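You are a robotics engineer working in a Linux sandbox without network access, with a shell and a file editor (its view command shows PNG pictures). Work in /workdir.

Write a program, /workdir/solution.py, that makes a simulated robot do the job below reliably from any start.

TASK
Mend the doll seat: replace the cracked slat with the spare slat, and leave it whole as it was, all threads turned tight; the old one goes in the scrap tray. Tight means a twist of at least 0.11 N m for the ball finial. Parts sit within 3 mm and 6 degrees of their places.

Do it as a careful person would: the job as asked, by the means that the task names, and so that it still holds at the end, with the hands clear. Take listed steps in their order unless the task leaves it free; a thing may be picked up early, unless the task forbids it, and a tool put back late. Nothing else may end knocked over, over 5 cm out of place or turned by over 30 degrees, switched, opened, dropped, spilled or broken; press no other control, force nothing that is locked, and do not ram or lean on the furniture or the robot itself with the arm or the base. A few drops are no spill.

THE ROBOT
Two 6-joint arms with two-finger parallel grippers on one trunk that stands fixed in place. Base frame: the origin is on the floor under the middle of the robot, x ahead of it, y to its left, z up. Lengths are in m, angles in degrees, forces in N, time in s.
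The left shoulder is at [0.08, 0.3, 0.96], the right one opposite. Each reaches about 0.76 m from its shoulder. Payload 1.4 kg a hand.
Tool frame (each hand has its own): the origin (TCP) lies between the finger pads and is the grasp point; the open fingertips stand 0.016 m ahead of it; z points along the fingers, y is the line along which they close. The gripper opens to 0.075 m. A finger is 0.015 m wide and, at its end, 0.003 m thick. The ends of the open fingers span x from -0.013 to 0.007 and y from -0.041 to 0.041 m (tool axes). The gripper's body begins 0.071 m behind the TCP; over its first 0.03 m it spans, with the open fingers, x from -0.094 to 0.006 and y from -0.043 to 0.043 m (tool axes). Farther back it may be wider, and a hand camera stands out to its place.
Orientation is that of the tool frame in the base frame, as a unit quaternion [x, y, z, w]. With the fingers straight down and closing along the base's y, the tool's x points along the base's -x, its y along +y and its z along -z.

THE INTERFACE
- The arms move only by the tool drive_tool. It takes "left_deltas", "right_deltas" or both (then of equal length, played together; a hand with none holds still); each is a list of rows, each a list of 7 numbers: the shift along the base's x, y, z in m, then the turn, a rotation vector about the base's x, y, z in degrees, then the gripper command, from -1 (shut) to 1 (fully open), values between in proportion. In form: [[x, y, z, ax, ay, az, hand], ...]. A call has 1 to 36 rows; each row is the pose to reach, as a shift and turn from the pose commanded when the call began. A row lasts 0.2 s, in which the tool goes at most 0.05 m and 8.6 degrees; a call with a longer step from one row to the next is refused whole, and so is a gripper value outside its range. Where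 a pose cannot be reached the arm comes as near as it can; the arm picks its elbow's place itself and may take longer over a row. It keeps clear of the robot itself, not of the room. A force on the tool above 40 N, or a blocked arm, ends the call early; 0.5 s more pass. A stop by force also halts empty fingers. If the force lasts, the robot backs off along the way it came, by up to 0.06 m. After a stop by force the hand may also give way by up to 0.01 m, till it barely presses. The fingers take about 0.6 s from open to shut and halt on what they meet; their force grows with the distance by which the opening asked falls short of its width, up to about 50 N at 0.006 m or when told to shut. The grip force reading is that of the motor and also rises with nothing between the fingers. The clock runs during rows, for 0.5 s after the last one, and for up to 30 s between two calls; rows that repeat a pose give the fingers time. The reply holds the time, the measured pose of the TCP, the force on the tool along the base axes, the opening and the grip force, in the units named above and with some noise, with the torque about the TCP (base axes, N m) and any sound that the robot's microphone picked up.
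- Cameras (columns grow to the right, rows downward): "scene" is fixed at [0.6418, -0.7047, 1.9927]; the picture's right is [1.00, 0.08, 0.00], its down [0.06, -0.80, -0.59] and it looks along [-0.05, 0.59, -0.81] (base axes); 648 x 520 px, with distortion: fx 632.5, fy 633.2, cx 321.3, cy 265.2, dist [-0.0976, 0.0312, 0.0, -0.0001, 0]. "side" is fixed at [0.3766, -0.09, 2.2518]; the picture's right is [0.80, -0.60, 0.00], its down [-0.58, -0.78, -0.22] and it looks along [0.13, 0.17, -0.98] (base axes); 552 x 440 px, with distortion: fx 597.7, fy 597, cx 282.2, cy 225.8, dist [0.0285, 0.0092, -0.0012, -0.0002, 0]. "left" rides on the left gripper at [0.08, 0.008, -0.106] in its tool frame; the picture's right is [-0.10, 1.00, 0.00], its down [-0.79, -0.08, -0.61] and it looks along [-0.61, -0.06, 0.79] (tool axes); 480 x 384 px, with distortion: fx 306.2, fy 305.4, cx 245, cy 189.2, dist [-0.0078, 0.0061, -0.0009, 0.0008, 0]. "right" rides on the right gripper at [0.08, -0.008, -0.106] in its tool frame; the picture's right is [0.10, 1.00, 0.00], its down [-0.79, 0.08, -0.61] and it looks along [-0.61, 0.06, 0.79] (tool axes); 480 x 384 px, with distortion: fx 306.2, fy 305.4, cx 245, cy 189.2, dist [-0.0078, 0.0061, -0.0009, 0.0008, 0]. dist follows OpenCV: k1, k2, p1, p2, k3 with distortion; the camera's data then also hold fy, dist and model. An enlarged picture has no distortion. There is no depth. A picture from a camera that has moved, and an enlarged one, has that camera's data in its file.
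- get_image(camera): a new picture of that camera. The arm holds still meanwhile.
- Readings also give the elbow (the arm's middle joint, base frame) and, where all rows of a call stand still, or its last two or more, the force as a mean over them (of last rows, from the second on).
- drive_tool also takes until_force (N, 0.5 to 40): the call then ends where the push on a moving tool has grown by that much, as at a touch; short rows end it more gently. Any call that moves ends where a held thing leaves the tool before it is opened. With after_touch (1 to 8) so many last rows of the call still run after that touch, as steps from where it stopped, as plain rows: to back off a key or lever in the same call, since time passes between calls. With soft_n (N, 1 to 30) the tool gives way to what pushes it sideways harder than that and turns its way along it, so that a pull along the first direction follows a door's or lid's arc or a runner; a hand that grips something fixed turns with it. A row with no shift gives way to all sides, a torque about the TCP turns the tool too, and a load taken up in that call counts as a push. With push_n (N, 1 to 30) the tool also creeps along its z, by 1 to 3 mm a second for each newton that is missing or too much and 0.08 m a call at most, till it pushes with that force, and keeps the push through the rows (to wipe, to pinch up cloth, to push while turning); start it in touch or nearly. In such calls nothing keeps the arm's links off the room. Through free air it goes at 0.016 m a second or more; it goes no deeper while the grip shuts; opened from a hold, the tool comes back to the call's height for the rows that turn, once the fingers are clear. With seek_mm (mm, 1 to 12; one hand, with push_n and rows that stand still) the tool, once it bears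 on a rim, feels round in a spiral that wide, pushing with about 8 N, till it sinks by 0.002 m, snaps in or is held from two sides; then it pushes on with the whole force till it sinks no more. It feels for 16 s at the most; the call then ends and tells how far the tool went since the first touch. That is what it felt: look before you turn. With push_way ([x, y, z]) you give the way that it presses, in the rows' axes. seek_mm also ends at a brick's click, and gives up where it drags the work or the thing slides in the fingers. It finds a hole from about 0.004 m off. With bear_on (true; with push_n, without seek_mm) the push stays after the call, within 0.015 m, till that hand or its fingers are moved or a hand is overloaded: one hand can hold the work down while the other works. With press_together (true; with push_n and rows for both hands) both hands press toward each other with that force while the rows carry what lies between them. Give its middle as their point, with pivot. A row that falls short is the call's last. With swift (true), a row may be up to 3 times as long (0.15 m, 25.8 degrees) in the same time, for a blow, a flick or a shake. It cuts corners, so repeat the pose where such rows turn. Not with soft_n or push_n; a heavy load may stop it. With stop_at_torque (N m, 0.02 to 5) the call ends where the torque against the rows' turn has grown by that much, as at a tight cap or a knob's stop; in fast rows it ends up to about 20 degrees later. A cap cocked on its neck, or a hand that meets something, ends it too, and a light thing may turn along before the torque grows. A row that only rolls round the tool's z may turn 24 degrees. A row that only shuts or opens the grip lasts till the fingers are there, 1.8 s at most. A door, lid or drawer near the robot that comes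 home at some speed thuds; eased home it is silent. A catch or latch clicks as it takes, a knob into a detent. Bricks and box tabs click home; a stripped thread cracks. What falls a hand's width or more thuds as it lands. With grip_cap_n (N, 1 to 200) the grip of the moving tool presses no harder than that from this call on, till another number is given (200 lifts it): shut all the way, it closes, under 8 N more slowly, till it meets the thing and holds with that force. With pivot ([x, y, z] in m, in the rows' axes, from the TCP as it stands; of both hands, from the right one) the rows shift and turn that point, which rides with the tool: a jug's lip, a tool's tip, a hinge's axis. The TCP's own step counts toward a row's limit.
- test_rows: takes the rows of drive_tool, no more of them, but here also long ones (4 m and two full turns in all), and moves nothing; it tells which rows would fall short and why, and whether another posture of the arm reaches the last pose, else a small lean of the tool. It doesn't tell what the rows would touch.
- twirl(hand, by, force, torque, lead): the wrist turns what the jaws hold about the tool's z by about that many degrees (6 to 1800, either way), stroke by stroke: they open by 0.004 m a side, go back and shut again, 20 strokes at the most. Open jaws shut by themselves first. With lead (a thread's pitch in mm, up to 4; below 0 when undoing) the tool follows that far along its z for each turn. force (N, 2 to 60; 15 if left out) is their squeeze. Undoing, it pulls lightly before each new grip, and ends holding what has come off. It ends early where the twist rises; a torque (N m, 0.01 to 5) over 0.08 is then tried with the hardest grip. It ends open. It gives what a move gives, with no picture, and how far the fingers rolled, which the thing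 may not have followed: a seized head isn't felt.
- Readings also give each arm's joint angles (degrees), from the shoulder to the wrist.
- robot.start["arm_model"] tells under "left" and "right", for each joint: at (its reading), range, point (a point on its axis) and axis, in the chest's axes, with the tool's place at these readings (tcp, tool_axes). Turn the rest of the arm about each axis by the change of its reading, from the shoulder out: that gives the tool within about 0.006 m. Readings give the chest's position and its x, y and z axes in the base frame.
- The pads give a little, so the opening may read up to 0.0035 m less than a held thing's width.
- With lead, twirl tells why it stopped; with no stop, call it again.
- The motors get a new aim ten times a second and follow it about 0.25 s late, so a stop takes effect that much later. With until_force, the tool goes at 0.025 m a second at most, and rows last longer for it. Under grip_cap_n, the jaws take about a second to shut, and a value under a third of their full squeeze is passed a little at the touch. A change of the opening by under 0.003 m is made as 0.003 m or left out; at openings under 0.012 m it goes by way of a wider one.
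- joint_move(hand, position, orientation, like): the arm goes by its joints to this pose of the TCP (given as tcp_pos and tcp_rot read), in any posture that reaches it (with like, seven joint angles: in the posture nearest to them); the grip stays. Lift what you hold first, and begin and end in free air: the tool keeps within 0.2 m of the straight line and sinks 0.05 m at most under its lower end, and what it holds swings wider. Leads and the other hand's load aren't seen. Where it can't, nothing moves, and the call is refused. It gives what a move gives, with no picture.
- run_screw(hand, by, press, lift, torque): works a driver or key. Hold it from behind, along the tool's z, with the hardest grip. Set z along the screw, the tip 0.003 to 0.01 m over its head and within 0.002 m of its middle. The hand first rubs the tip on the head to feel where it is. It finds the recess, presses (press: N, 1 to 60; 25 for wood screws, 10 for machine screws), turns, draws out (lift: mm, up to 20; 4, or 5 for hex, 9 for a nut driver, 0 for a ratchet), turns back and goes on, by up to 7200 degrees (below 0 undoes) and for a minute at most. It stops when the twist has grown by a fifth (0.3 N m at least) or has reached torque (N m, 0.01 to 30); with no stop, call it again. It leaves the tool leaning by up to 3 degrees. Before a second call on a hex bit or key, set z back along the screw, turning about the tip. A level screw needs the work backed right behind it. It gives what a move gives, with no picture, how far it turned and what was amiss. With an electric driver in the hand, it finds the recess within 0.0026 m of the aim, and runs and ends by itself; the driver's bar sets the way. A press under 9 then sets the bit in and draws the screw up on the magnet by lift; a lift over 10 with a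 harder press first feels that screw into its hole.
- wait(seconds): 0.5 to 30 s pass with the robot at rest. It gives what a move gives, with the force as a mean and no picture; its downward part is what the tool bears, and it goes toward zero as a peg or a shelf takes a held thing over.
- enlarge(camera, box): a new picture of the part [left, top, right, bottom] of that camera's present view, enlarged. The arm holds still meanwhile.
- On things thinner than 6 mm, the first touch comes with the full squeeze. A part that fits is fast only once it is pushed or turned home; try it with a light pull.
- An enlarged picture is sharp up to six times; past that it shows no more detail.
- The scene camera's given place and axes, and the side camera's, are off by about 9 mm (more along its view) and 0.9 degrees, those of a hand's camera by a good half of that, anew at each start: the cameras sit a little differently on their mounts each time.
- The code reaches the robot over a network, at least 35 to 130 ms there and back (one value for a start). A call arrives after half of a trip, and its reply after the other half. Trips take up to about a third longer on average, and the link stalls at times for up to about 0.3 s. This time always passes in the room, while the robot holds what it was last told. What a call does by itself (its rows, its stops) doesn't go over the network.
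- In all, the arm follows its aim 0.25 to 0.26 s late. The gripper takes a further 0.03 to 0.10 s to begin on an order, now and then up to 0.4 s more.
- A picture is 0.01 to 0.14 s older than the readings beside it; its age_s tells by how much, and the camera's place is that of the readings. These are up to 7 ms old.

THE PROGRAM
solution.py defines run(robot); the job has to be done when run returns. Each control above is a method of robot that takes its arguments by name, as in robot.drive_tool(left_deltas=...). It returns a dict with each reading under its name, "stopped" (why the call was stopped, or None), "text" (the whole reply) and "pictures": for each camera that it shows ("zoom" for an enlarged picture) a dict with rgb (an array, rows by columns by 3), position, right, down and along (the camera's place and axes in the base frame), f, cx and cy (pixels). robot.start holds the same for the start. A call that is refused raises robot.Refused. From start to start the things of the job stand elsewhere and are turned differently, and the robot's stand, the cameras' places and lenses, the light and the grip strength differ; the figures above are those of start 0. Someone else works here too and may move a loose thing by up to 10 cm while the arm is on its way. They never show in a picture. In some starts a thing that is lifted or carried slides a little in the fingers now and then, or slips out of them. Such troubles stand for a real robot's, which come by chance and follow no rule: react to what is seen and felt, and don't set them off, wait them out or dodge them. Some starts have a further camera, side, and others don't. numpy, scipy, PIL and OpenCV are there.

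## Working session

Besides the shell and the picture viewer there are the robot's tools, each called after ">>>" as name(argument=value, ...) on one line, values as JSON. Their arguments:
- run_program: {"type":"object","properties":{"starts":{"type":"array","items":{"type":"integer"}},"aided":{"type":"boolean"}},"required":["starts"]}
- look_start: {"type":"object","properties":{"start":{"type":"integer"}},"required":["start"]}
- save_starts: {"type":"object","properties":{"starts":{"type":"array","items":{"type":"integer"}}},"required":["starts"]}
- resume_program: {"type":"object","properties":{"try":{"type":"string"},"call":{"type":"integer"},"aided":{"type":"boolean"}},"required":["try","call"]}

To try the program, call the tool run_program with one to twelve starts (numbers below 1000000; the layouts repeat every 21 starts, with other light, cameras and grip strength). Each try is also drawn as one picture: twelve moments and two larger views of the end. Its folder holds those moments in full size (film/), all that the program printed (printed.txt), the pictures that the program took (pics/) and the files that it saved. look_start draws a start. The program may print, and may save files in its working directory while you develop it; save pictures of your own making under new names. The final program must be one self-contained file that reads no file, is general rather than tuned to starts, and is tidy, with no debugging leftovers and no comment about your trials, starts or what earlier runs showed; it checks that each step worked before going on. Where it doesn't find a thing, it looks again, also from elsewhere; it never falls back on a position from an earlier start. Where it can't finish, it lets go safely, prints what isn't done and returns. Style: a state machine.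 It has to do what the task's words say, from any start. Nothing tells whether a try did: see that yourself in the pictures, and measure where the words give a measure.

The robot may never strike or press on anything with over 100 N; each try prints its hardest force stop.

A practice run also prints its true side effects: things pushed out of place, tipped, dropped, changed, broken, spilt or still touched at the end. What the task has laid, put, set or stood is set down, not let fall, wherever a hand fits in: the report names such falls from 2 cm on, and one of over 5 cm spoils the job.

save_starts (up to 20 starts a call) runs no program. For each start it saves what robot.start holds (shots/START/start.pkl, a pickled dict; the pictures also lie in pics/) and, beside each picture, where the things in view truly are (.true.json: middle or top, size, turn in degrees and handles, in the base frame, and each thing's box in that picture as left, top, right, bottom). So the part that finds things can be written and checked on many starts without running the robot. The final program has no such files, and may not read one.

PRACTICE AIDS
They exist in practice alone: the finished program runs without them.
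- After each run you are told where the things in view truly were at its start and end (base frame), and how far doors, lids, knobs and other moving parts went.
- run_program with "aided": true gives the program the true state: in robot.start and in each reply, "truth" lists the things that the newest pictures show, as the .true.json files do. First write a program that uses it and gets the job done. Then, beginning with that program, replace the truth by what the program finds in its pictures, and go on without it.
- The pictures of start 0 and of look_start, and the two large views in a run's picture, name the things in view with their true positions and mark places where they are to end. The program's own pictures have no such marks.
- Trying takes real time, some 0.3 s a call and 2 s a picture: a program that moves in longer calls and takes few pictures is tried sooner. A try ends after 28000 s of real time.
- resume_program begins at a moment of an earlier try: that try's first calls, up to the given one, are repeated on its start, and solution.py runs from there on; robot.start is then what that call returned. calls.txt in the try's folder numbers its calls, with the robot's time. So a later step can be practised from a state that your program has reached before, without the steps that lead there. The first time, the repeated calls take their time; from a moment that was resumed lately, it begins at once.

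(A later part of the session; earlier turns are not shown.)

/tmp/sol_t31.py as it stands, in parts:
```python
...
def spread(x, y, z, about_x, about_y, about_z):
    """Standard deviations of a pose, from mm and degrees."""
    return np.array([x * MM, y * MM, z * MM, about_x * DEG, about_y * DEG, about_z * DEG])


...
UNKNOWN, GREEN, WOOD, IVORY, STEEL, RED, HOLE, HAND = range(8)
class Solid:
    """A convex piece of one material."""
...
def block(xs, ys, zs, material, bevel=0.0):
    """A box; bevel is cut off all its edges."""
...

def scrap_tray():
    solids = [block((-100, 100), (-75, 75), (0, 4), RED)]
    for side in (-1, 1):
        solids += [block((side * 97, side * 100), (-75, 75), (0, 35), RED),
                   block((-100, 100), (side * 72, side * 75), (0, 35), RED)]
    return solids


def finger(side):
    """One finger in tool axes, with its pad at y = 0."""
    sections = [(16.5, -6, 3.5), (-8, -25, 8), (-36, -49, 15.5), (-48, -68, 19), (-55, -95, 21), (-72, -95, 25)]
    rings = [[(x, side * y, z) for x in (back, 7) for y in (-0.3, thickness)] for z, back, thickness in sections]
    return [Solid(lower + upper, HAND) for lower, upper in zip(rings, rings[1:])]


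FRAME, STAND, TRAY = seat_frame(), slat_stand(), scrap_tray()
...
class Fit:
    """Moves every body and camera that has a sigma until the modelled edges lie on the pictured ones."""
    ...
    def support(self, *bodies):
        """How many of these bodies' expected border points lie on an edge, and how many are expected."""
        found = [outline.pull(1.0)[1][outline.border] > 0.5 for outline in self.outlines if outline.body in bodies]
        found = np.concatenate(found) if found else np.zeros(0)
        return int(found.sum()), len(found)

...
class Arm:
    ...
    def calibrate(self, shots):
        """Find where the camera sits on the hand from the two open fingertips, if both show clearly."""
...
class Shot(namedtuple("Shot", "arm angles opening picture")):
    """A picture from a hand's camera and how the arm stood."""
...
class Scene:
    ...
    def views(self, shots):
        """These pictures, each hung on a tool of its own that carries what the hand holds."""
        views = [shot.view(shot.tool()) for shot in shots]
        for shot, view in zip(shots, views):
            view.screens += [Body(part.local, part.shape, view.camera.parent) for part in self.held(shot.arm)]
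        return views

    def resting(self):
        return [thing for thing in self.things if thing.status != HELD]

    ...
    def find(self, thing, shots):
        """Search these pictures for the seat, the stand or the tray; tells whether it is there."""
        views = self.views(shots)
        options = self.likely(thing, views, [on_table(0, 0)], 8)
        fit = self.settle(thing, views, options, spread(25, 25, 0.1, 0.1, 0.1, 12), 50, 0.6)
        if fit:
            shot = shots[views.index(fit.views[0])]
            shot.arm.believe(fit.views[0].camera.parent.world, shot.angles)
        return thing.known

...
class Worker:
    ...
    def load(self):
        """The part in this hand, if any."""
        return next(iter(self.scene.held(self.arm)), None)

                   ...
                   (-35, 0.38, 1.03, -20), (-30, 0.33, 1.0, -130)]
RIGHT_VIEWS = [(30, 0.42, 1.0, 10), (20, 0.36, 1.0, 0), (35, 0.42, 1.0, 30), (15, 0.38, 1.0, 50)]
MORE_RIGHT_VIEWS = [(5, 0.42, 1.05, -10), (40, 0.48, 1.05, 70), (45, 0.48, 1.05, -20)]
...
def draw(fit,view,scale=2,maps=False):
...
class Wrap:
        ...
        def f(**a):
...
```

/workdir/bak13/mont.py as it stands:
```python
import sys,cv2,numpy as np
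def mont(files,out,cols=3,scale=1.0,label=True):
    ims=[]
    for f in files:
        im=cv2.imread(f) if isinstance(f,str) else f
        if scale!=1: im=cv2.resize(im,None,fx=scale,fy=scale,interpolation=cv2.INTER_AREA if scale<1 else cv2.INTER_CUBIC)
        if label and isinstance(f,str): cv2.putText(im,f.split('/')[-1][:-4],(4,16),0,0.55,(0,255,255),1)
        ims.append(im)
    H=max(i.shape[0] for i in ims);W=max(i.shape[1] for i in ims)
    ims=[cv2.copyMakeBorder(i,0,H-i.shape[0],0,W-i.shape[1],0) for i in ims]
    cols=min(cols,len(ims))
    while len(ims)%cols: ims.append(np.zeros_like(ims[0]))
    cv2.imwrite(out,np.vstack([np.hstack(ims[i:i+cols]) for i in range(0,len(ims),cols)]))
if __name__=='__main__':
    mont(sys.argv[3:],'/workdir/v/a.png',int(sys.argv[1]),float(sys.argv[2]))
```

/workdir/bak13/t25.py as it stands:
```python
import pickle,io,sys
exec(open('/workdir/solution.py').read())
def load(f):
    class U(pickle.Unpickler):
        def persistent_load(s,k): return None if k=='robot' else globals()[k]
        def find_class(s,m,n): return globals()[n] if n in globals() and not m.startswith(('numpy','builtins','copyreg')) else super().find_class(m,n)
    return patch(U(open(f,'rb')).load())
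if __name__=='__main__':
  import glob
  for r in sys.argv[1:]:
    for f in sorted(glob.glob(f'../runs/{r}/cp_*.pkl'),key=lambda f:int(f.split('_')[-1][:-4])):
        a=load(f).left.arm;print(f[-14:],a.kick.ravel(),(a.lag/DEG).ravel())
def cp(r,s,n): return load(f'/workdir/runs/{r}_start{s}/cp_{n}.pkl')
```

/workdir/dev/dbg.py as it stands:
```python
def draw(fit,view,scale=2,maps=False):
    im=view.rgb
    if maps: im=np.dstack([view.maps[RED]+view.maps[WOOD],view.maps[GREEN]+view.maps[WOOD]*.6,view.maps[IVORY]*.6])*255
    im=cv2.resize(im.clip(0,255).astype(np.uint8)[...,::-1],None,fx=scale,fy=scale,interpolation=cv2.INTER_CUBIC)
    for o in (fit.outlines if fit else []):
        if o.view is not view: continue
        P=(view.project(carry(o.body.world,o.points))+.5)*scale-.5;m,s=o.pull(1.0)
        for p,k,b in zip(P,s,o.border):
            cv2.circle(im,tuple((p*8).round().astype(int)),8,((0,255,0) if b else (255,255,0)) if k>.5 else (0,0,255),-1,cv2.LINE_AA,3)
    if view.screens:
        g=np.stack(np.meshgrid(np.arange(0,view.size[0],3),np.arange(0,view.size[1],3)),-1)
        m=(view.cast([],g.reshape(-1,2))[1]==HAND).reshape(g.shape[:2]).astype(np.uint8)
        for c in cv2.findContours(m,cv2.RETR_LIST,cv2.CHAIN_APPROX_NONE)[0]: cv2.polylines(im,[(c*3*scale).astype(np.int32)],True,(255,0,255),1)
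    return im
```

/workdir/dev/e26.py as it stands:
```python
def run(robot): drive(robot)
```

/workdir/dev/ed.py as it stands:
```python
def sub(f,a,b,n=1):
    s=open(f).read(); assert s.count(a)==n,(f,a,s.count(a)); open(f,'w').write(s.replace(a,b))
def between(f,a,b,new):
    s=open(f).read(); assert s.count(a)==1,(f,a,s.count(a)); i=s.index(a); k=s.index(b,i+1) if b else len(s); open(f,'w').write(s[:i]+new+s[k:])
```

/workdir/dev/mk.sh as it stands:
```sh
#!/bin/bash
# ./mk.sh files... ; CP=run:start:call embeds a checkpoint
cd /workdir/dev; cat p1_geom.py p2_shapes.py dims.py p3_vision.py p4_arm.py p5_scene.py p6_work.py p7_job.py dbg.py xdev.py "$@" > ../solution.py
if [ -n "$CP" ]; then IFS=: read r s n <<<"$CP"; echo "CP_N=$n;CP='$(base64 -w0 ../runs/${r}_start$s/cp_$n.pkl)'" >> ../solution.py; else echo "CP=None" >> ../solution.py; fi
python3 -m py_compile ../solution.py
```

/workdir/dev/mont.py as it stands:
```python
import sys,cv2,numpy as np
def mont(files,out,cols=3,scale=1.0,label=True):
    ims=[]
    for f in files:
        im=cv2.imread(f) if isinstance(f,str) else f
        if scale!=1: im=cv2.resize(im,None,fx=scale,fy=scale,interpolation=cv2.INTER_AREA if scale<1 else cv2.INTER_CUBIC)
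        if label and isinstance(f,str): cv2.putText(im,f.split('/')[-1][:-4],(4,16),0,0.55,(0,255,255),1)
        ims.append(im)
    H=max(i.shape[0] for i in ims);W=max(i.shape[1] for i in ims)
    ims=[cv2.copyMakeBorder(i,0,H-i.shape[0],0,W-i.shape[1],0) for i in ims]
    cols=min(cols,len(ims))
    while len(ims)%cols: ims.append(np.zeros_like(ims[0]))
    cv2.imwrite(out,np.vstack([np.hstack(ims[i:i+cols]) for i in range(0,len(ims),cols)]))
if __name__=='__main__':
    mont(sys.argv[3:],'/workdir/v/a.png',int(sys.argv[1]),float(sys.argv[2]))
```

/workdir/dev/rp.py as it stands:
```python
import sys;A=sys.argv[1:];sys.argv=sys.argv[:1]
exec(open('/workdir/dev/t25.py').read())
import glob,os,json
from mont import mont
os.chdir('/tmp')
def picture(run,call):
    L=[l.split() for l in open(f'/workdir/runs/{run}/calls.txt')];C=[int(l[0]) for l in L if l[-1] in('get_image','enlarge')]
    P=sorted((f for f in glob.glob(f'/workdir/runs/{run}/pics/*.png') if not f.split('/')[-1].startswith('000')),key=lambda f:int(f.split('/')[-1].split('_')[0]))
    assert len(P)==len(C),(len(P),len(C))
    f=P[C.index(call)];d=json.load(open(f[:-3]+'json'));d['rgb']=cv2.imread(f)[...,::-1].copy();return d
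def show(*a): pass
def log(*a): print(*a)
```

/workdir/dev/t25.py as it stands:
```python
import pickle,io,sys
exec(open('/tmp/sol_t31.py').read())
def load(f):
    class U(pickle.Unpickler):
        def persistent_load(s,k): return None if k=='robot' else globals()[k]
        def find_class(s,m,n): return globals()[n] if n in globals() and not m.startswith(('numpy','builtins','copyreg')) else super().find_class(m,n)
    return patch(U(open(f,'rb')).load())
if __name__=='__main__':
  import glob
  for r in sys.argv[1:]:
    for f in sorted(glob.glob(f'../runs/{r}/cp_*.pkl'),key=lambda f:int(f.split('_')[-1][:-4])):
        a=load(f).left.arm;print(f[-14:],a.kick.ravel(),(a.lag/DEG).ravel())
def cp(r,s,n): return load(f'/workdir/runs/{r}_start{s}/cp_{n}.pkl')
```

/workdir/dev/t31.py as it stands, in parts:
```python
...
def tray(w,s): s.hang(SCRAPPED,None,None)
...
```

```bash
cd /workdir/dev; ./mk.sh e26.py; cp ../solution.py /tmp/sol_t31.py; cp final.py ../solution.py; ls ../runs/*/shots_*.pkl | awk -F/ '{print $3, $4}' | grep -E "shots_(3[0-9]|2[0-9]).pkl" | wc -l; ls ../runs/073_start87 ../runs/069_start60 | head -80 | tr '\n' ' '
cat > t80.py <<'E'
exec(open('/workdir/dev/rp.py').read())
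def log(*a): pass
ims=[]
for run in A:
    n=min(int(f.split('_')[-1][:-4]) for f in glob.glob(f'/workdir/runs/{run}/shots_*.pkl'))
    m=min(int(f.split('_')[-1][:-4]) for f in glob.glob(f'/workdir/runs/{run}/cp_*.pkl') if int(f.split('_')[-1][:-4])>=n)
    j=load(f'/workdir/runs/{run}/cp_{m}.pkl');S,T=pickle.load(open(f'/workdir/runs/{run}/shots_{n}.pkl','rb'));sc=j.scene
    right=[Shot(getattr(j,s).arm,a,o,p) for s,a,o,p in S if s=='right']
    if not sc.tray.known: continue
    for v in sc.views(right):
        b=sc.tray.local;f=Fit([v],sc.resting(),10.0);print(run,f.support(sc.tray));ims.append(draw(f,v,1,0));sc.tray.local=b
mont(ims,'/workdir/v/a.png',4)
E
grep -n "^def draw" -A22 dbg.py; python3 t80.py 069_start60 069_start57 073_start79
```

```text
100
../runs/069_start60: calls.txt cp_0.pkl cp_1024.pkl cp_1040.pkl cp_1076.pkl cp_1198.pkl cp_1237.pkl cp_1279.pkl cp_1395.pkl cp_1402.pkl cp_174.pkl cp_194.pkl cp_34.pkl cp_342.pkl cp_360.pkl cp_372.pkl cp_39.pkl cp_393.pkl cp_414.pkl cp_435.pkl cp_465.pkl cp_487.pkl cp_514.pkl cp_549.pkl cp_567.pkl cp_596.pkl cp_630.pkl cp_667.pkl cp_675.pkl cp_705.pkl cp_772.pkl cp_794.pkl cp_870.pkl cp_885.pkl cp_958.pkl cp_987.pkl f0037.jpg f0039.jpg f0043.jpg f0045.jpg f0047.jpg f0054.jpg f0061.jpg f0066.jpg f0071.jpg f0076.jpg f0081.jpg f0088.jpg f0093.jpg f0098.jpg f0103.jpg f0107.jpg f0112.jpg f0117.jpg f0122.jpg f0125.jpg f0127.jpg f0129.jpg f0132.jpg f0139.jpg f0141.jpg f0146.jpg f0149.jpg f0151.jpg f0153.jpg f0156.jpg f0163.jpg f0166.jpg f0168.jpg f0170.jpg f0173.jpg f0179.jpg f0181.jpg f0183.jpg f0185.jpg f0191.jpg f0194.jpg f0198.jpg f0200.jpg 1:def draw(fit,view,scale=2,maps=False):
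2-    im=view.rgb
3-    if maps: im=np.dstack([view.maps[RED]+view.maps[WOOD],view.maps[GREEN]+view.maps[WOOD]*.6,view.maps[IVORY]*.6])*255
4-    im=cv2.resize(im.clip(0,255).astype(np.uint8)[...,::-1],None,fx=scale,fy=scale,interpolation=cv2.INTER_CUBIC)
5-    for o in (fit.outlines if fit else []):
6-        if o.view is not view: continue
7-        P=(view.project(carry(o.body.world,o.points))+.5)*scale-.5;m,s=o.pull(1.0)
8-        for p,k,b in zip(P,s,o.border):
9-            cv2.circle(im,tuple((p*8).round().astype(int)),8,((0,255,0) if b else (255,255,0)) if k>.5 else (0,0,255),-1,cv2.LINE_AA,3)
10-    if view.screens:
11-        g=np.stack(np.meshgrid(np.arange(0,view.size[0],3),np.arange(0,view.size[1],3)),-1)
12-        m=(view.cast([],g.reshape(-1,2))[1]==HAND).reshape(g.shape[:2]).astype(np.uint8)
13-        for c in cv2.findContours(m,cv2.RETR_LIST,cv2.CHAIN_APPROX_NONE)[0]: cv2.polylines(im,[(c*3*scale).astype(np.int32)],True,(255,0,255),1)
14-    return im
069_start60 (53, 55)
069_start60 (75, 121)
069_start60 (38, 40)
069_start60 (96, 135)
069_start57 (81, 109)
069_start57 (66, 76)
069_start57 (77, 84)
069_start57 (60, 93)
```

View /workdir/v/a.png

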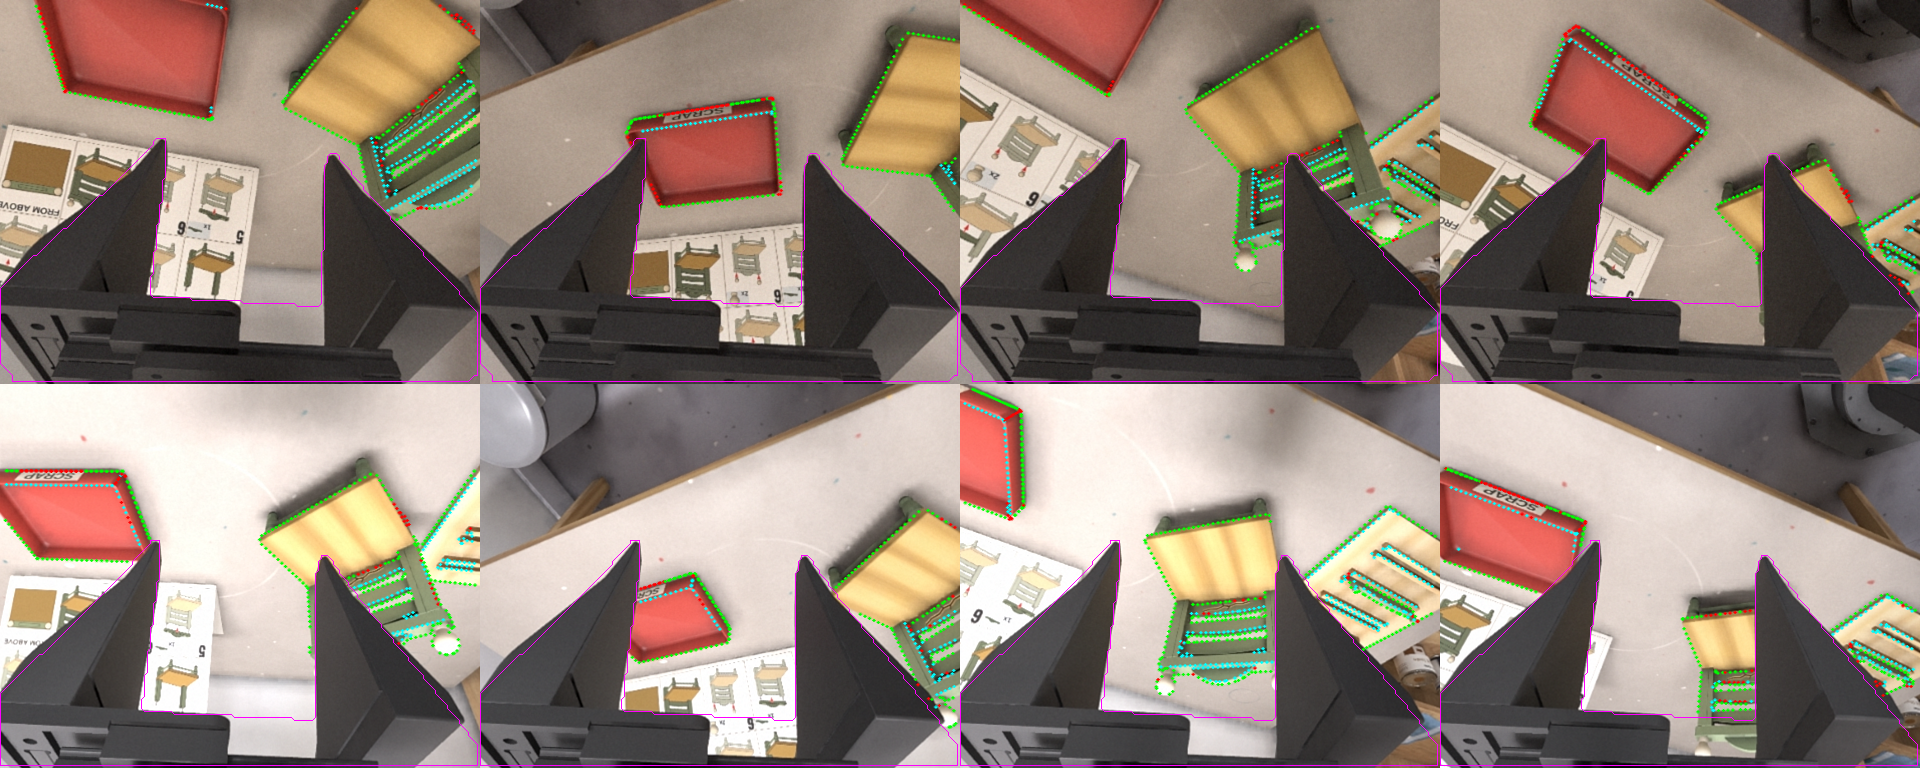

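```bash
cd /workdir/dev; cat > t81.py <<'E'
exec(open('/workdir/dev/rp.py').read())
last=[]
def log(*a): last.append(a)
def note(*a): last.append(a)
def tray2(label=55,c=5):
    solids = [Solid([(a*x, b*y, z) for x, y in ((100, 75-c), (100-c, 75)) for a in (-1, 1) for b in (-1, 1) for z in (0.5, 4)], RED)]
    solids = [block((-97, 97), (-72, 72), (0, 4), RED)]
    for side in (-1, 1):
        solids += [Solid([(side*x,b*y,z) for x,y in ((100,75-c),(97,78-c)) for b in(-1,1) for z in (0,35)],RED),
                   Solid([(b*x,side*y,z) for x,y in ((100-c,75),(103-c,72)) for b in(-1,1) for z in (0,35)],RED),
                   block((-label, label), (side * 75, side * 75.3), (0, 30), HAND)]
    return solids
part=int(A[0])
F=sorted(glob.glob('/workdir/runs/0[67]*/shots_*.pkl'))
runs=sorted({f.split('/')[3] for f in F})
if len(A)>1: runs=A[1:]
else: runs=runs[-60:][part::2]
for run in runs:
    n=min(int(f.split('_')[-1][:-4]) for f in glob.glob(f'/workdir/runs/{run}/shots_*.pkl'))
    if n>45 or not os.path.exists(f'/workdir/runs/{run}/cp_0.pkl'): continue
    S,T=pickle.load(open(f'/workdir/runs/{run}/shots_{n}.pkl','rb'))
    out=[]
    for shape in (TRAY,tray2()):
        j=load(f'/workdir/runs/{run}/cp_0.pkl');sc=j.scene
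        right=[Shot(getattr(j,s).arm,a,o,p) for s,a,o,p in S if s=='right']
        j.right.arm.calibrate(right);sc.tray.shape=shape
        ok=sc.find(sc.tray,right);l=[a for a in last if a[0]=='find'][-1]
        out.append(f"{ok} {l[2]}/{l[3]}={l[2]/l[3]:.2f} {l[5][:2]} {l[7]%180-180}")
    print(run,int(run.split('t')[-1])%21,' | '.join(out),flush=True)
E
(timeout 560 python3 t81.py 0 > /tmp/a0.txt 2>&1 &) ; timeout 560 python3 t81.py 1 > /tmp/a1.txt 2>&1; sleep 5; sort -k2,2n /tmp/a0.txt /tmp/a1.txt
```

```text
063_start42 0 True 85/93=0.91 [ 681. -102.] -46 | True 73/75=0.97 [ 688. -101.] -45
069_start63 0 True 113/145=0.78 [ 688. -102.] -45 | True 77/77=1.00 [ 688. -103.] -45
072_start84 0 True 114/144=0.79 [ 688. -103.] -46 | True 72/73=0.99 [ 688. -106.] -46
073_start84 0 True 115/146=0.79 [ 688. -104.] -46 | True 72/73=0.99 [ 688. -107.] -46
063_start43 1 True 120/150=0.80 [ 684. -129.] -50 | True 69/69=1.00 [ 666. -155.] -46
069_start64 1 True 121/154=0.79 [ 684. -131.] -50 | True 78/78=1.00 [ 666. -155.] -46
072_start85 1 True 118/147=0.80 [ 683. -128.] -49 | True 73/75=0.97 [ 665. -150.] -46
068_start44 2 True 101/134=0.75 [702. -21.] -38 | True 66/66=1.00 [702. -22.] -38
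069_start65 2 True 95/120=0.79 [697.  -9.] -35 | True 57/57=1.00 [702. -17.] -37
073_start86 2 True 99/125=0.79 [698. -12.] -35 | True 63/63=1.00 [700. -15.] -36
063_start3 3 True 94/117=0.80 [ 791. -188.] -73 | False 41/45=0.91 [ 747. -165.] -65
068_start45 3 True 73/87=0.84 [ 752. -177.] -66 | False 46/46=1.00 [ 748. -175.] -67
069_start45 3 True 87/111=0.78 [ 793. -176.] -71 | False 46/46=1.00 [ 748. -175.] -67
073_start87 3 True 89/112=0.79 [ 792. -187.] -73 | False 45/50=0.90 [ 736. -185.] -68
068_start46 4 True 120/173=0.69 [ 645. -110.] -55 | True 87/87=1.00 [ 647. -113.] -55
069_start46 4 True 122/169=0.72 [ 645. -110.] -55 | True 86/86=1.00 [ 647. -112.] -55
068_start47 5 True 132/165=0.80 [608. -78.] -33 | True 83/83=1.00 [607. -77.] -33
068_start48 6 True 85/117=0.73 [687. -13.] -73 | True 58/58=1.00 [687. -10.] -73
068_start49 7 True 90/134=0.67 [657. -80.] -82 | True 70/71=0.99 [657. -79.] -82
068_start50 8 True 119/134=0.89 [ 610. -122.] -51 | True 87/87=1.00 [ 610. -120.] -51
068_start51 9 True 97/137=0.71 [ 633. -151.] -63 | True 74/74=1.00 [ 632. -149.] -62
068_start52 10 True 89/121=0.74 [701. -19.] -41 | True 57/61=0.93 [678. -43.] -36
063_start11 11 True 125/135=0.93 [670. -17.] -5 | True 65/65=1.00 [671. -14.] -6
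068_start53 11 True 125/135=0.93 [671. -19.] -4 | True 65/66=0.98 [673. -17.] -7
063_start12 12 True 84/108=0.78 [723.  38.] -42 | True 56/56=1.00 [721.  44.] -41
068_start54 12 True 81/107=0.76 [717.  40.] -42 | True 50/52=0.96 [717.  38.] -41
068_start55 13 True 97/105=0.92 [ 640. -157.] -40 | True 81/81=1.00 [ 641. -153.] -39
069_start56 14 True 121/153=0.79 [ 701. -132.] -28 | True 77/77=1.00 [ 700. -132.] -28
063_start36 15 True 84/107=0.79 [ 804. -102.] -46 | True 51/51=1.00 [ 772. -136.] -40
069_start57 15 True 65/78=0.83 [ 765. -132.] -40 | True 54/54=1.00 [ 778. -133.] -41
072_start78 15 True 69/81=0.85 [ 769. -128.] -41 | False 43/43=1.00 [ 778. -129.] -40
073_start78 15 True 71/83=0.86 [ 770. -128.] -41 | False 44/45=0.98 [ 778. -128.] -40
063_start37 16 True 88/123=0.72 [ 724. -151.] -77 | True 64/65=0.98 [ 720. -140.] -75
069_start58 16 True 101/147=0.69 [ 723. -149.] -78 | True 78/78=1.00 [ 724. -140.] -76
072_start79 16 True 90/125=0.72 [ 720. -133.] -75 | True 65/65=1.00 [ 719. -135.] -74
073_start79 16 True 86/121=0.71 [ 720. -133.] -75 | True 66/66=1.00 [ 719. -134.] -74
063_start38 17 True 88/123=0.72 [665.  30.] -65 | True 68/69=0.99 [664.  27.] -65
069_start59 17 True 83/124=0.67 [665.  34.] -64 | True 65/65=1.00 [663.  32.] -64
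072_start80 17 True 87/126=0.69 [665.  28.] -65 | True 66/66=1.00 [664.  27.] -65
073_start80 17 True 88/128=0.69 [665.  29.] -65 | True 68/68=1.00 [664.  27.] -65
063_start39 18 True 100/137=0.73 [ 595. -111.] -54 | True 80/81=0.99 [ 594. -110.] -55
069_start60 18 True 95/140=0.68 [ 596. -111.] -55 | True 80/81=0.99 [ 596. -111.] -55
072_start81 18 True 98/139=0.71 [ 596. -111.] -55 | True 80/81=0.99 [ 595. -110.] -55
073_start81 18 True 97/102=0.95 [ 586. -134.] -55 | True 81/81=1.00 [ 595. -109.] -55
063_start40 19 True 102/147=0.69 [619.  10.] -44 | True 84/84=1.00 [620.   8.] -46
069_start61 19 True 102/147=0.69 [617.   9.] -45 | True 83/83=1.00 [618.   9.] -45
072_start82 19 True 92/123=0.75 [618.   9.] -44 | True 80/81=0.99 [620.   8.] -44
073_start82 19 True 103/146=0.71 [620.   9.] -44 | True 80/81=0.99 [622.   2.] -46
063_start20 20 True 110/136=0.81 [714. -85.] -29 | True 70/70=1.00 [713. -85.] -29
063_start41 20 True 118/141=0.84 [714. -67.] -26 | True 69/69=1.00 [714. -83.] -29
069_start62 20 True 84/98=0.86 [703. -77.] -32 | True 65/66=0.98 [714. -74.] -28
072_start83 20 True 110/136=0.81 [715. -80.] -28 | True 69/69=1.00 [714. -80.] -28
```

```bash
cd /workdir/dev; python3 - <<'E'
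from ed import *
between('dims.py','def scrap_tray():','def finger(side):','''def scrap_tray():
    """The tray without its round corners; its label hides edges just as a hand does."""
    solids = [block((-97, 97), (-72, 72), (0, 4), RED)]
    for side in (-1, 1):
        solids += [block((side * 97, side * 100), (-72, 72), (0, 35), RED),
                   block((-97, 97), (side * 72, side * 75), (0, 35), RED),
                   block((-55, 55), (side * 75, side * 75.3), (0, 30), HAND)]
    return solids


''')
sub('p5_scene.py','spread(25, 25, 0.1, 0.1, 0.1, 12), 50, 0.6)','spread(25, 25, 0.1, 0.1, 0.1, 12), 35, 0.6)')
sub('p7_job.py','RIGHT_VIEWS = [(30, 0.42, 1.0, 10), (20, 0.36, 1.0, 0), (35, 0.42, 1.0, 30), (15, 0.38, 1.0, 50)]',
'RIGHT_VIEWS = [(12, 0.42, 1.0, 10), (30, 0.42, 1.0, 10), (20, 0.36, 1.0, 0), (35, 0.42, 1.0, 30), (15, 0.38, 1.0, 50)]')
E
cat ed.py; sed -n 36,52p dims.py; ./mk.sh e26.py; cp ../solution.py /tmp/sol_t31.py; cp final.py ../solution.py; sed -i 's/for shape in (TRAY,tray2())/for shape in (TRAY,)/' t81.py;(timeout 560 python3 t81.py 0 > /tmp/a0.txt 2>&1 &) ; timeout 560 python3 t81.py 1 > /tmp/a1.txt 2>&1; sleep 5; sort -k2,2n /tmp/a0.txt /tmp/a1.txt | awk '{printf "%s %s %s %s %s %s %s; ", $2,$3,$4,$5,$6,$7,$8}'
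```

```text
def sub(f,a,b,n=1):
    s=open(f).read(); assert s.count(a)==n,(f,a,s.count(a)); open(f,'w').write(s.replace(a,b))
def between(f,a,b,new):
    s=open(f).read(); assert s.count(a)==1,(f,a,s.count(a)); i=s.index(a); k=s.index(b,i+1) if b else len(s); open(f,'w').write(s[:i]+new+s[k:])
    return [block((-110, 110), (-140, 140), (0, 9), WOOD)] + ridges


def scrap_tray():
    """The tray without its round corners; its label hides edges just as a hand does."""
    solids = [block((-97, 97), (-72, 72), (0, 4), RED)]
    for side in (-1, 1):
        solids += [block((side * 97, side * 100), (-72, 72), (0, 35), RED),
                   block((-97, 97), (side * 72, side * 75), (0, 35), RED),
                   block((-55, 55), (side * 75, side * 75.3), (0, 30), HAND)]
    return solids


def finger(side):
    """One finger in tool axes, with its pad at y = 0."""
    sections = [(16.5, -6, 3.5), (-8, -25, 8), (-36, -49, 15.5), (-48, -68, 19), (-55, -95, 21), (-72, -95, 25)]
    rings = [[(x, side * y, z) for x in (back, 7) for y in (-0.3, thickness)] for z, back, thickness in sections]
0 True 72/74=0.97 [ 688. -101.] -45; 0 True 71/72=0.99 [ 687. -102.] -45; 0 True 72/72=1.00 [ 688. -106.] -46; 0 True 73/73=1.00 [ 688. -107.] -46; 1 True 72/73=0.99 [ 666. -153.] -45; 1 True 74/76=0.97 [ 663. -152.] -47; 1 True 70/74=0.95 [ 664. -150.] -46; 2 True 63/63=1.00 [702. -19.] -37 ; 2 True 57/57=1.00 [702. -21.] -37 ; 2 True 59/59=1.00 [698. -12.] -35 ; 3 True 40/42=0.95 [ 745. -159.] -65; 3 True 46/47=0.98 [ 744. -154.] -64; 3 True 46/46=1.00 [ 747. -174.] -68; 3 True 43/51=0.84 [ 736. -185.] -68; 4 True 86/86=1.00 [ 645. -110.] -55; 4 True 85/87=0.98 [ 645. -110.] -55; 5 True 81/84=0.96 [607. -78.] -33 ; 6 True 57/58=0.98 [684. 6.] -70 ; 7 True 70/71=0.99 [657. -79.] -82 ;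 8 True 83/86=0.97 [ 610. -120.] -51; 9 True 70/75=0.93 [ 632. -150.] -62; 10 True 56/59=0.95 [678. -41.] -36 ; 11 True 64/65=0.98 [671. -15.] -5 ; 11 True 66/67=0.99 [672. -14.] -6 ; 12 True 51/53=0.96 [720. 45.] -41 ; 12 True 50/51=0.98 [717. 38.] -41 ; 13 True 80/80=1.00 [ 641. -152.] -39; 14 True 77/77=1.00 [ 700. -132.] -28; 15 True 54/55=0.98 [ 773. -133.] -39; 15 True 53/54=0.98 [ 777. -144.] -43; 15 True 45/46=0.98 [ 779. -129.] -40; 15 True 48/48=1.00 [ 778. -128.] -40; 16 True 63/64=0.98 [ 720. -140.] -75; 16 True 78/79=0.99 [ 722. -149.] -78; 16 True 68/68=1.00 [ 720. -138.] -75; 16 True 63/65=0.97 [ 717. -125.] -73; 17 True 63/65=0.97 [663. 32.] -64 ; 17 True 65/67=0.97 [662. 36.] -63 ; 17 True 65/66=0.98 [664. 27.] -65 ; 17 True 66/68=0.97 [662. 33.] -64 ; 18 True 78/80=0.97 [ 595. -112.] -54; 18 True 72/75=0.96 [ 596. -112.] -55; 18 True 77/80=0.96 [ 596. -110.] -55; 18 True 78/80=0.97 [ 595. -109.] -55; 19 True 79/81=0.98 [619. 9.] -46 ; 19 True 81/82=0.99 [618. 10.] -45 ; 19 True 80/81=0.99 [619. 9.] -44 ; 19 True 79/80=0.99 [620. 9.] -44 ; 20 True 69/69=1.00 [713. -85.] -29 ; 20 True 70/70=1.00 [713. -83.] -29 ; 20 True 66/68=0.97 [714. -80.] -29 ; 20 True 68/69=0.99 [715. -83.] -29 ; 
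```

```bash
cd /workdir/dev; sed -n 420,803p p6_work.py
```

```text
    def lift(self):
        """Lift the part in the hand off the table."""
        self.arm.move(self.leaned(raised(self.arm.tool, 0.03)), speed=0.04)
        fit = self.measure(self.load)
        if self.load.kind is FINIALS:
            self.scene.orient(self.load, fit)

    def set_down(self, part, place):
        """Put the part in the hand at this place and let go of it."""
        arm, stand = self.arm, self.scene.stand
        local = inverse(stand.world) @ place
        drop, tolerance = (0.007, 2.5 * MM) if self.scene.on_stand(place) else (0.02, 7 * MM)

        def poised():
            to_go = min(part.world[2, 3] - place[2, 3], drop + 2 * MM)
            return self.swing(part, to_go) @ stand.world @ raised(local, drop)

        self.travel(lambda: self.tool_for(part, stand.world @ raised(local, 0.03)), stand)
        self.measure(part)
        arm.move(self.tool_for(part, poised()), speed=0.03)
        self.look()
        self.align(part, poised, tolerance, part.kind.reach, rise=12 * MM)
        arm.touch_down()
        self.look()
        note("down", mmdeg(gap(stand.world @ local, part.world))); tr(arm.link, part.name[-4:])  # dev
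        if part.world[2, 3] - place[2, 3] > 0.022:
            raise Trouble(f"something is in the way of the {part.name}")
        arm.believe(raised(arm.tool, place[2, 3] - part.world[2, 3]), arm.joints())
        arm.body.place(arm.tool)
        self.let_go(part, self.scene.put_aside)

    def let_go(self, part, settle):
        """Open, rise off the part and see that it stays."""
        arm = self.arm
        arm.set_opening(arm.opening + MARGIN + 1.5 * MM)
        settle(part)
        self.focus = part.landmark
        arm.move(self.leaned(raised(arm.tool, 0.03)), speed=0.06)
        if not part.unsure:
            self.look()

    def lower_and_open(self, part):
        """Put the part down beside the stand, or in the tray, by touch alone."""
        arm, scene = self.arm, self.scene
        spot = carry(scene.stand.world, [0, 0.2, 0]) if arm.side == "left" else scene.tray.world[:3, 3]
        above = pose(spot, (turn(z=azimuth(arm, spot) + 180 - heading(arm.tool)) @ arm.tool)[:3, :3])
        self.fly(above)
        arm.move(self.leaned(above, TABLE + 0.045), speed=0.05)
        arm.touch_down(0.08)
        arm.set_opening(arm.opening + MARGIN)
        scene.lose(part)

    def lay_in_tray(self, slat):
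        """Set the slat in the hand down in the tray, whichever way up it is held."""
        arm, scene, tray = self.arm, self.scene, self.scene.tray
        rests = np.eye(4), UPSIDE_DOWN, slat.kind.lying, slat.kind.lying @ turn(z=180)
        rest = max(rests, key=lambda frame: tilt(frame @ slat.grip))

        def tool(place, height):
            return self.leaned(self.tool_for(slat, tray.world @ place), TABLE + height)

        def room(place):
            try:
                space = scene.clearance(tool(place, 0.016), slat.width(slat.grip) + MARGIN, [(slat, slat.grip)])
                in_view = arm.sees(tool(place, 0.05), tray.world[:3, 3])
            except Trouble:
                return -1.0
            return min(space, 0.012) + 0.008 * in_view - 0.1 * np.linalg.norm(place[:2, 3])

        out = turn(z=azimuth(arm, tray.world[:3, 3]) - heading(tray.world))
        spots = product((0, 0.02), (-0.015, 0, 0.015), (-105, -90, -75, -30, 0, 30, 75, 90, 105, 150, 180, 210))
        place = max((out @ shift(-back, side) @ turn(z=yaw) @ rest for back, side, yaw in spots), key=room)
        note("tray place", mmdeg(gap(rest, place)), room(place))  # dev
        self.travel(lambda: tool(place, 0.05), tray)
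        self.measure(slat)
        arm.move(tool(place, 0.012), speed=0.04)
        arm.touch_down()
        self.look()
        tr(arm.link, "crack")  # dev
        x, y, z = carry(inverse(tray.world) @ slat.world, [0, 0, 0.017])
        if abs(x) > 0.06 or abs(y) > 0.05 or z > 0.04:
            raise Trouble(f"the {slat.name} is not down in the tray")
        arm.set_opening(arm.opening + MARGIN + 4 * MM)
        slat.hang(SCRAPPED, None, None)
        arm.move(arm.tool @ shift(z=-0.015), self.leaned(raised(arm.tool @ shift(z=-0.03), 0.05)), speed=0.05)

    def take_over(self, part, grip):
        """Grip the part that the other hand holds out."""
        arm, self.focus = self.arm, part
        arm.set_opening(part.width(grip) + 2 * MARGIN)
        self.fly(part.world @ grip @ shift(z=-0.08))
        self.look(blur=24.0)
        for distance in (0.04, 0.0):
            arm.move(part.world @ grip @ shift(z=-distance), speed=0.05)
            self.look()
        self.align(arm.body, lambda: part.world @ grip, 3 * MM, rise=2.5 * MM)
        self.clasp(part, grip)
        self.look()
        self.hold(part)
        self.square_up(part, grip)

    def withdraw(self):
        """Open the empty hand a little more, back it off whatever it is near and take it to its rest."""
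        arm = self.arm
        arm.set_opening(arm.opening + MARGIN * (1.0 if tilt(arm.tool) > 130 else 1.8))
        arm.move(self.leaned(arm.tool @ shift(z=-0.06)), speed=0.06)
        self.rest()

    def slide_seat(self, place):
        """Take the seat by its top rail and slide it to this place."""
        arm, scene, rail = self.arm, self.scene, self.scene.rail
        frames = [rail.world, place @ rail.home]
        grips = [grip for grip in SEAT_GRIPS if self.suits(rail, grip, frames[:1])]
        if not grips:
            raise Trouble("the seat is out of reach")
        self.close_on(rail, max(grips, key=lambda grip: min(EASY, self.reach(grip, frames))))
        riding = inverse(arm.tool) @ scene.seat.world
        arm.move(raised(place @ inverse(riding), 1 * MM), speed=0.02)
        arm.relax()
        now = arm.tool @ riding
        scene.seat.place(on_table(*now[:2, 3], heading(now)), sigma=scene.seat.sigma)
        self.let_go(rail, scene.put_home)
        tr(arm.link, "frame")  # dev

    # ---- looking the seat over

    def face_seat(self, choice):
        """Look at the seat's back from one of the sides that the arm reaches; gives the fit with an enlargement."""
        arm, seat = self.arm, self.scene.seat
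        middle = shift(*carry(seat.world, [0, 0, 0.118]))
        tools = [middle @ fingers_down(heading(seat.world) + side + askew, 25) @ shift(0.017, 0, -0.15)
                 for askew in (0, -20, 20, -35, 35) for side in (-90, 90)]
        tools = [tool for tool in tools if arm.room(tool) > 8] or tools
        self.focus = seat
        self.fly(tools[choice % len(tools)])
        self.look(blur=16.0)
        return self.look((seat, (0, 0, 0.118), 2.5))

    # ---- putting parts into the seat

    def enter(self, part, home):
        """Start the bar in the hand into its grooves or on to its studs."""
        arm, scene, kind = self.arm, self.scene, part.kind
        away = turn(z=180 * (part.grip[0, 0] > 0))
        clear = STUD_TOP - kind.entry + 0.007

        def over(height, cocked=np.eye(4)):
            frame = raised(home, kind.entry + height - home[2, 3])
            return scene.seat.world @ frame @ away @ cocked @ inverse(away)

        def ends(in_hand=None):
            """How high over the entry the part's two ends are, or would be if it lay like this in the hand."""
            frame = part.world if in_hand is None else arm.body.world @ in_hand
            return carry(inverse(over(0)) @ frame, [(-kind.reach, 0, 0), (kind.reach, 0, 0)])[:, 2]

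        def poised(x, y):
            return self.swing(part, ends().min()) @ over(0.003, shift(x * MM, y * MM) @ kind.lead)

        self.travel(lambda: self.tool_for(part, over(clear + 0.007)), scene.seat)
        self.measure(part)
        for offset in kind.offsets:
            self.align(part, lambda: over(clear), 1.5 * MM, kind.reach, rise=3 * MM)
            arm.move(self.tool_for(part, over(0.004, kind.lead)), speed=0.02)
            self.look(*self.details(part))
            self.align(part, partial(poised, *offset), 0.3 * MM, kind.reach, self.details(part))
            push, untouched = np.zeros(6), part.local
            if kind is SLATS:
                arm.sink(ends().min() + 4.5 * MM)
                self.measure(part)
                note("half", mmdeg(gap(over(0), part.world)), ends() * 1e3); tr(arm.link, part.name[-4:], "frame")  # dev
                push = self.wrist_step(part, np.r_[(part.world @ away)[:3, 0] * 5 * MM, 0, 0, 0])
            arm.sink(ends().max() + 7 * MM, push)
            self.measure(part)
            note("sunk", offset, mmdeg(gap(np.eye(4), inverse(over(0) @ away) @ part.world @ away)), ends() * 1e3); tr(arm.link, part.name[-4:], "frame")  # dev
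            note("rigid", ends(untouched) * 1e3)  # dev
            if ends().max() < -3.5 * MM and ends(untouched).mean() < -4 * MM:
                return
            arm.move(raised(arm.tool, 0.008), speed=0.02)
            arm.move(self.tool_for(part, over(clear)), speed=0.02)
            self.measure(part)
        raise Trouble(f"the {part.name} does not go in")

    def perch(self, finial, home):
        """Set the finial on its stud: each time that it lands on the stud's tip, see how far off it is and hop over."""
        arm, scene, landings, sights = self.arm, self.scene, [], []
        away = turn(z=heading(finial.grip) + 180)

        def over(height):
            return scene.seat.world @ raised(home, STUD_TOP + height - home[2, 3]) @ away

        def poised():
            return self.swing(finial, 0.007) @ over(0.008) @ shift(0, 2 * MM) @ inverse(away)

        self.travel(lambda: self.tool_for(finial, raised(poised(), 0.008)), scene.seat)
        self.measure(finial)
        self.align(finial, poised, 1.2 * MM, rise=2.5 * MM)
        for _ in range(7):
            arm.touch_down()
            self.measure(finial)
            eye, foot = carry(inverse(over(0)), [carry(arm.body.world, arm.mount[:3, 3]), finial.world[:3, 3]])
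            slant = (foot - eye)[:2] / (eye - foot)[2]
            landings.append(arm.joints())
            sights.append(foot[:2] + slant * foot[2])
            levels = np.array([carry(arm.forward(angles)[0], finial.local[:3, 3])[2] for angles in landings])
            depths = np.maximum(np.percentile(levels, 80) - levels, 0)
            spots = sights + depths[:, None] * slant
            aim = likely_stud(spots, depths, slant[0])
            note("PECK", foot * 1e3, "spot", spots[-1] * 1e3, "cot %.2f drop %.2f" % (slant[0], 1e3 * depths[-1]), "next", aim * 1e3); tr(arm.link, "finial", "frame")  # dev
            stays = len(sights) > 2 and np.ptp(sights[-3:], axis=0).max() < 0.5 * MM
            caught = stays and (len(sights) > 4 or sights[-1][0] < -2 * MM * slant[0])
            if abs(foot[1]) < 1.2 * MM and (caught or depths[-1] > 1.8 * MM):
                return
            arm.nudge(np.eye(6)[1] * 4.5 * MM / arm.jacobian(finial.world[:3, 3])[2, 1])
            arm.nudge(self.wrist_step(finial, np.r_[over(0)[:3, :2] @ (aim - spots[-1]), 0, 0, 0]))
        raise Trouble(f"the {finial.name} does not go on its stud")

    def slide_home(self, part, home):
        """Lower the entered part to its place and let go of it."""
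        arm, scene = self.arm, self.scene
        stalls = 0
        while (height := scene.on_seat(part)[2, 3]) > home[2, 3] + 7 * MM:
            step = min(0.03, height - home[2, 3] - 2 * MM)
            self.glide(part, home, height - step, stalls > 0)
            self.look(blur=10.0)
            note("home", mmdeg(gap(home, scene.on_seat(part)))); tr(arm.link, part.name[-4:], "frame")  # dev
            if height - scene.on_seat(part)[2, 3] < step / 4:
                stalls += 1
                arm.move(raised(arm.tool, 0.005), speed=0.02)
                self.measure(part)
                note("stall", mmdeg(gap(home, scene.on_seat(part))))  # dev
                if stalls > 2 or tilt(scene.on_seat(part)) > 8:
                    raise Trouble(f"the {part.name} sticks on its way down")
        arm.touch_down()
        self.look()
        note("home", mmdeg(gap(home, scene.on_seat(part)))); tr(arm.link, part.name[-4:], "frame")  # dev
        if scene.on_seat(part)[2, 3] - home[2, 3] > 8 * MM:
            raise Trouble(f"the {part.name} sticks short of its place")
        self.let_go(part, scene.put_home)

    # ---- threads

    def sweep(self, finial):
        """The pitch of the hand that gives the longest stroke round this finial, with the stroke's two headings."""
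        arm, seat, best = self.arm, self.scene.seat.world, None
        frames = [shift(*raised(seat @ finial.home, rise)[:3, 3]) for rise in (0, 0.018)]
        middle = azimuth(arm, frames[0][:3, 3])
        for pitch in (0, 10, 20, 30, 36):
            half = 0
            while half < 85 and all(arm.ease(frame @ ball_grip(middle + side * (half + 5), pitch), 45) > 5
                                    for frame in frames for side in (-1, 0, 1)):
                half += 5
            if best is None or half > best[0] + 5:
                best = half, pitch
            if half >= 80:
                break
        return best[1], middle - best[0], middle + best[0]

    def surround(self, finial, sense):
        """Bring the open fingers about the ball, ready for a stroke in this sense; gives the stroke's angle."""
        arm, scene = self.arm, self.scene
        pitch, *ends = self.sweep(finial)
        if ends[1] - ends[0] < 30:
            raise Trouble(f"the {finial.name} is out of reach")
        yaw = ends[0] if sense > 0 else ends[1]

        def round_ball(angle):
            return shift(*finial.world[:3, 3]) @ ball_grip(angle, pitch)

        if np.linalg.norm(arm.tool[:3, 3] - carry(finial.world, BALL)) > 0.02:
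            arm.set_opening(0.04)
            self.travel(lambda: raised(round_ball(yaw), 0.03), scene.seat)
        else:
            arm.set_opening(0.037)
            out = azimuth(arm, finial.world[:3, 3])
            now = out + wrap(heading(arm.tool) + 180 - out)
            arm.move(*map(round_ball, np.linspace(now, yaw, int(abs(now - yaw) / 7.4) + 2)[1:]))
            self.look()
        self.align(arm.body, lambda: round_ball(yaw), 2.0 * MM, rise=3.0 * MM)
        note("height", round(finial.local[2, 3] * 1e3, 2), round(finial.undone * 1e3, 2), pitch, round(ends[1] - ends[0])); tr(arm.link, "finial", "frame")  # dev
        return sense * (ends[1] - ends[0])

    def stroke(self, finial, angle, force):
        """Grip the finial for a turn, which also draws the seat back if it has wandered."""
        self.clasp(finial, np.eye(4), force)
        pull = (carry(self.scene.work_place, finial.home[:3, 3]) - finial.world[:3, 3]) * [1, 1, 0]
        most = (6 if 1 * MM < finial.undone < THREAD - 1.5 * MM else 3) * MM * (finial.undone > 0.3 * MM)
        length = np.clip(np.linalg.norm(pull) - 2.5 * MM, 0, most)
        return Stroke(self.arm, carry(finial.world, BALL), angle, pull * length / (np.linalg.norm(pull) + 1e-9))

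    def steadying(self, finial):
        """The push on a finial that keeps the seat from turning along: down, and inward so that all legs bear."""
        inward = (carry(self.scene.seat.world, SEAT_MIDDLE) - finial.world[:3, 3]) * [1, 1, 0]
        return PRESS * (DOWN + 0.15 * inward / np.linalg.norm(inward))

    def turned(self, finial, angle):
        """Book a turn of the finial along its thread."""
        finial.undone += PITCH * angle / 360
        lowest = finial.home[2, 3]
        self.scene.put_home(finial, np.clip(finial.local[2, 3] + PITCH * angle / 360, lowest, lowest + THREAD))

    def unscrew(self, finial):
        """Turn the finial off its stud; ends with it in the hand."""
        for _ in range(100):
            angle = self.surround(finial, 1)
            still_on = 360 * (THREAD - 0.22 * MM - finial.undone) / PITCH
            if 15 < still_on < angle < still_on + 100:
                angle = still_on
            stroke = self.stroke(finial, angle, HARD if finial.tight else GENTLE)
            if finial.tight:
                stroke.advance(0.5, self.steadying(finial))
                stroke.advance(20, self.steadying(finial))
                finial.tight = False
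            stroke.advance(angle, 2 * DOWN, ease=True)
            self.turned(finial, stroke.done)
            if finial.undone > THREAD - 0.5 * MM and self.comes_off(finial):
                return self.clasp(finial, finial.grip)
            finial.tight = finial.undone > THREAD + 0.2 * MM
            if finial.undone > 1.7 * THREAD:
                break
        finial.undone = THREAD / 2
        raise Trouble(f"the {finial.name} does not come off")

    def comes_off(self, finial):
        """Whether the gripped finial is off its thread; if it may be, a small lift shows whether the seat stays."""
        arm, scene, lowest = self.arm, self.scene, finial.home[2, 3]
        self.look()
        before, begin = finial.local[2, 3], arm.tool
        for _ in range(2):
            self.measure(finial)
        seen = scene.on_seat(finial)[2, 3] - lowest
        aside = (finial.world[:3, 3] - carry(scene.seat.world, finial.home[:3, 3])) @ (arm.tool @ arm.mount)[:3, 0]
        note("seen", round(finial.undone * 1e3, 2), mmdeg(gap(finial.home, scene.on_seat(finial)))[:3], round(aside * 1e3, 1)); tr(arm.link, "finial", "frame")  # dev
        if finial.undone > THREAD - 0.18 * MM or seen > THREAD + 2.2 * MM or abs(aside) > 1.6 * MM:
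            arm.move(raised(arm.tool, 0.008), speed=0.02)
            height = scene.apart(finial, self.look(*self.details(finial), blur=12.0))[2, 3] - lowest
            note("lift", round(height * 1e3, 1)); tr(arm.link, "finial", "frame")  # dev
            if height > min(seen + 3 * MM, THREAD + 5 * MM):
                return True
            arm.move(begin, speed=0.02)
        scene.put_home(finial, before)
        return False

    def start_thread(self, finial):
        """Give the entered finial its first turn before the fingers leave it."""
        self.scene.put_home(finial, finial.home[2, 3] + THREAD)
        finial.undone = THREAD
        _, *ends = self.sweep(finial)
        stroke = self.stroke(finial, ends[0] - ends[1], GENTLE)
        stroke.advance(ends[1] - ends[0], 4 * DOWN, ease=True)
        self.turned(finial, stroke.done)
        if self.comes_off(finial):
            raise Trouble(f"the {finial.name} has not caught on its thread")

    def screw(self, finial):
        """Turn the finial down its stud till it is tight, and leave it."""
        while finial.undone > 1.0 * MM:
            angle = max(self.surround(finial, -1), -360 * (finial.undone - 0.9 * MM) / PITCH)
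            stroke = self.stroke(finial, angle, GENTLE)
            stroke.advance(angle, 4 * DOWN, ease=True)
            self.turned(finial, stroke.done)
        angles, idle = self.idle_twist(finial)
        while not finial.tight:
            if finial.undone < -4 * MM:
                raise Trouble(f"the {finial.name} does not get tight")
            stroke, felt = self.stroke(finial, self.surround(finial, -1), HARD), [0.0]
            while not stroke.finished and not finial.tight:
                twist = stroke.advance(np.clip((TIGHT - felt[-1]) / THREAD_RATE * 0.7, 2.5, 12), self.steadying(finial))
                felt.append(twist - np.interp(-stroke.done, angles, idle))
                finial.tight = min(felt[-2:]) > 0.85 * TIGHT and felt[-1] > TIGHT
            note("felt", round(stroke.done), np.array(felt[1:]))  # dev
            self.arm.relax()
            self.turned(finial, stroke.done)
        self.let_go(finial, self.scene.put_home)
        tr(self.arm.link, "finial", "frame")  # dev

    def idle_twist(self, finial):
        """What the wrist's own friction reads along a stroke with open fingers, by angle."""
        angle = self.surround(finial, -1)
        stroke, readings = Stroke(self.arm, carry(finial.world, BALL), angle, np.zeros(3)), []
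        while not stroke.finished:
            twist = stroke.advance(12, np.zeros(3))
            readings.append((-stroke.done, twist))
        note("idle", np.array(readings)[:, 1])  # dev
        return np.transpose(readings)
```

```bash
cd /workdir/dev; cat fin.py; python3 fin.py; python3 lint.py; wc final.py; cat t54.py | head -60
```

```text
import re,py_compile
src=''.join(open(f'/workdir/dev/{n}.py').read() for n in 'p1_geom p2_shapes dims p3_vision p4_arm p5_scene p6_work p7_job'.split())
lines=[l for l in src.split('\n') if not l.rstrip().endswith('# dev') and '#DIMS' not in l]
out=re.sub(r'\n{4,}','\n\n\n','\n'.join(l.rstrip() for l in lines)).rstrip()+'\n'
open('/workdir/dev/final.py','w').write(out);py_compile.compile('/workdir/dev/final.py',doraise=True)
L=out.split('\n');print(len(L),'lines');print([ (i+1,len(l)) for i,l in enumerate(L) if len(l)>120])
2651 lines
[(199, 123), (1040, 122)]
unused globals []
unused attrs set()
unused locals guesses {'score'}
[]
  2650  15723 131043 final.py
exec(open('t31.py').read().split("if __name__")[0])
out=[]
def sd(w,part,place):
    tool=place@part.grip;L=inverse(w.scene.stand.world)
    out.append(f"{''.join(x[0] for x in part.name.split())}{(carry(L,place[:3,3])[:2]*1e3).round().astype(int).tolist()}r{round(w.reach(part.grip,[place]))}")
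    set_down(w,part,place)
Worker.set_down=sd
for n in range(int(sys.argv[1]),21,2):
    out.clear();r=play(n,0);print(n,r[0],len(r[2]),*out,r[3] or '',flush=True)
```

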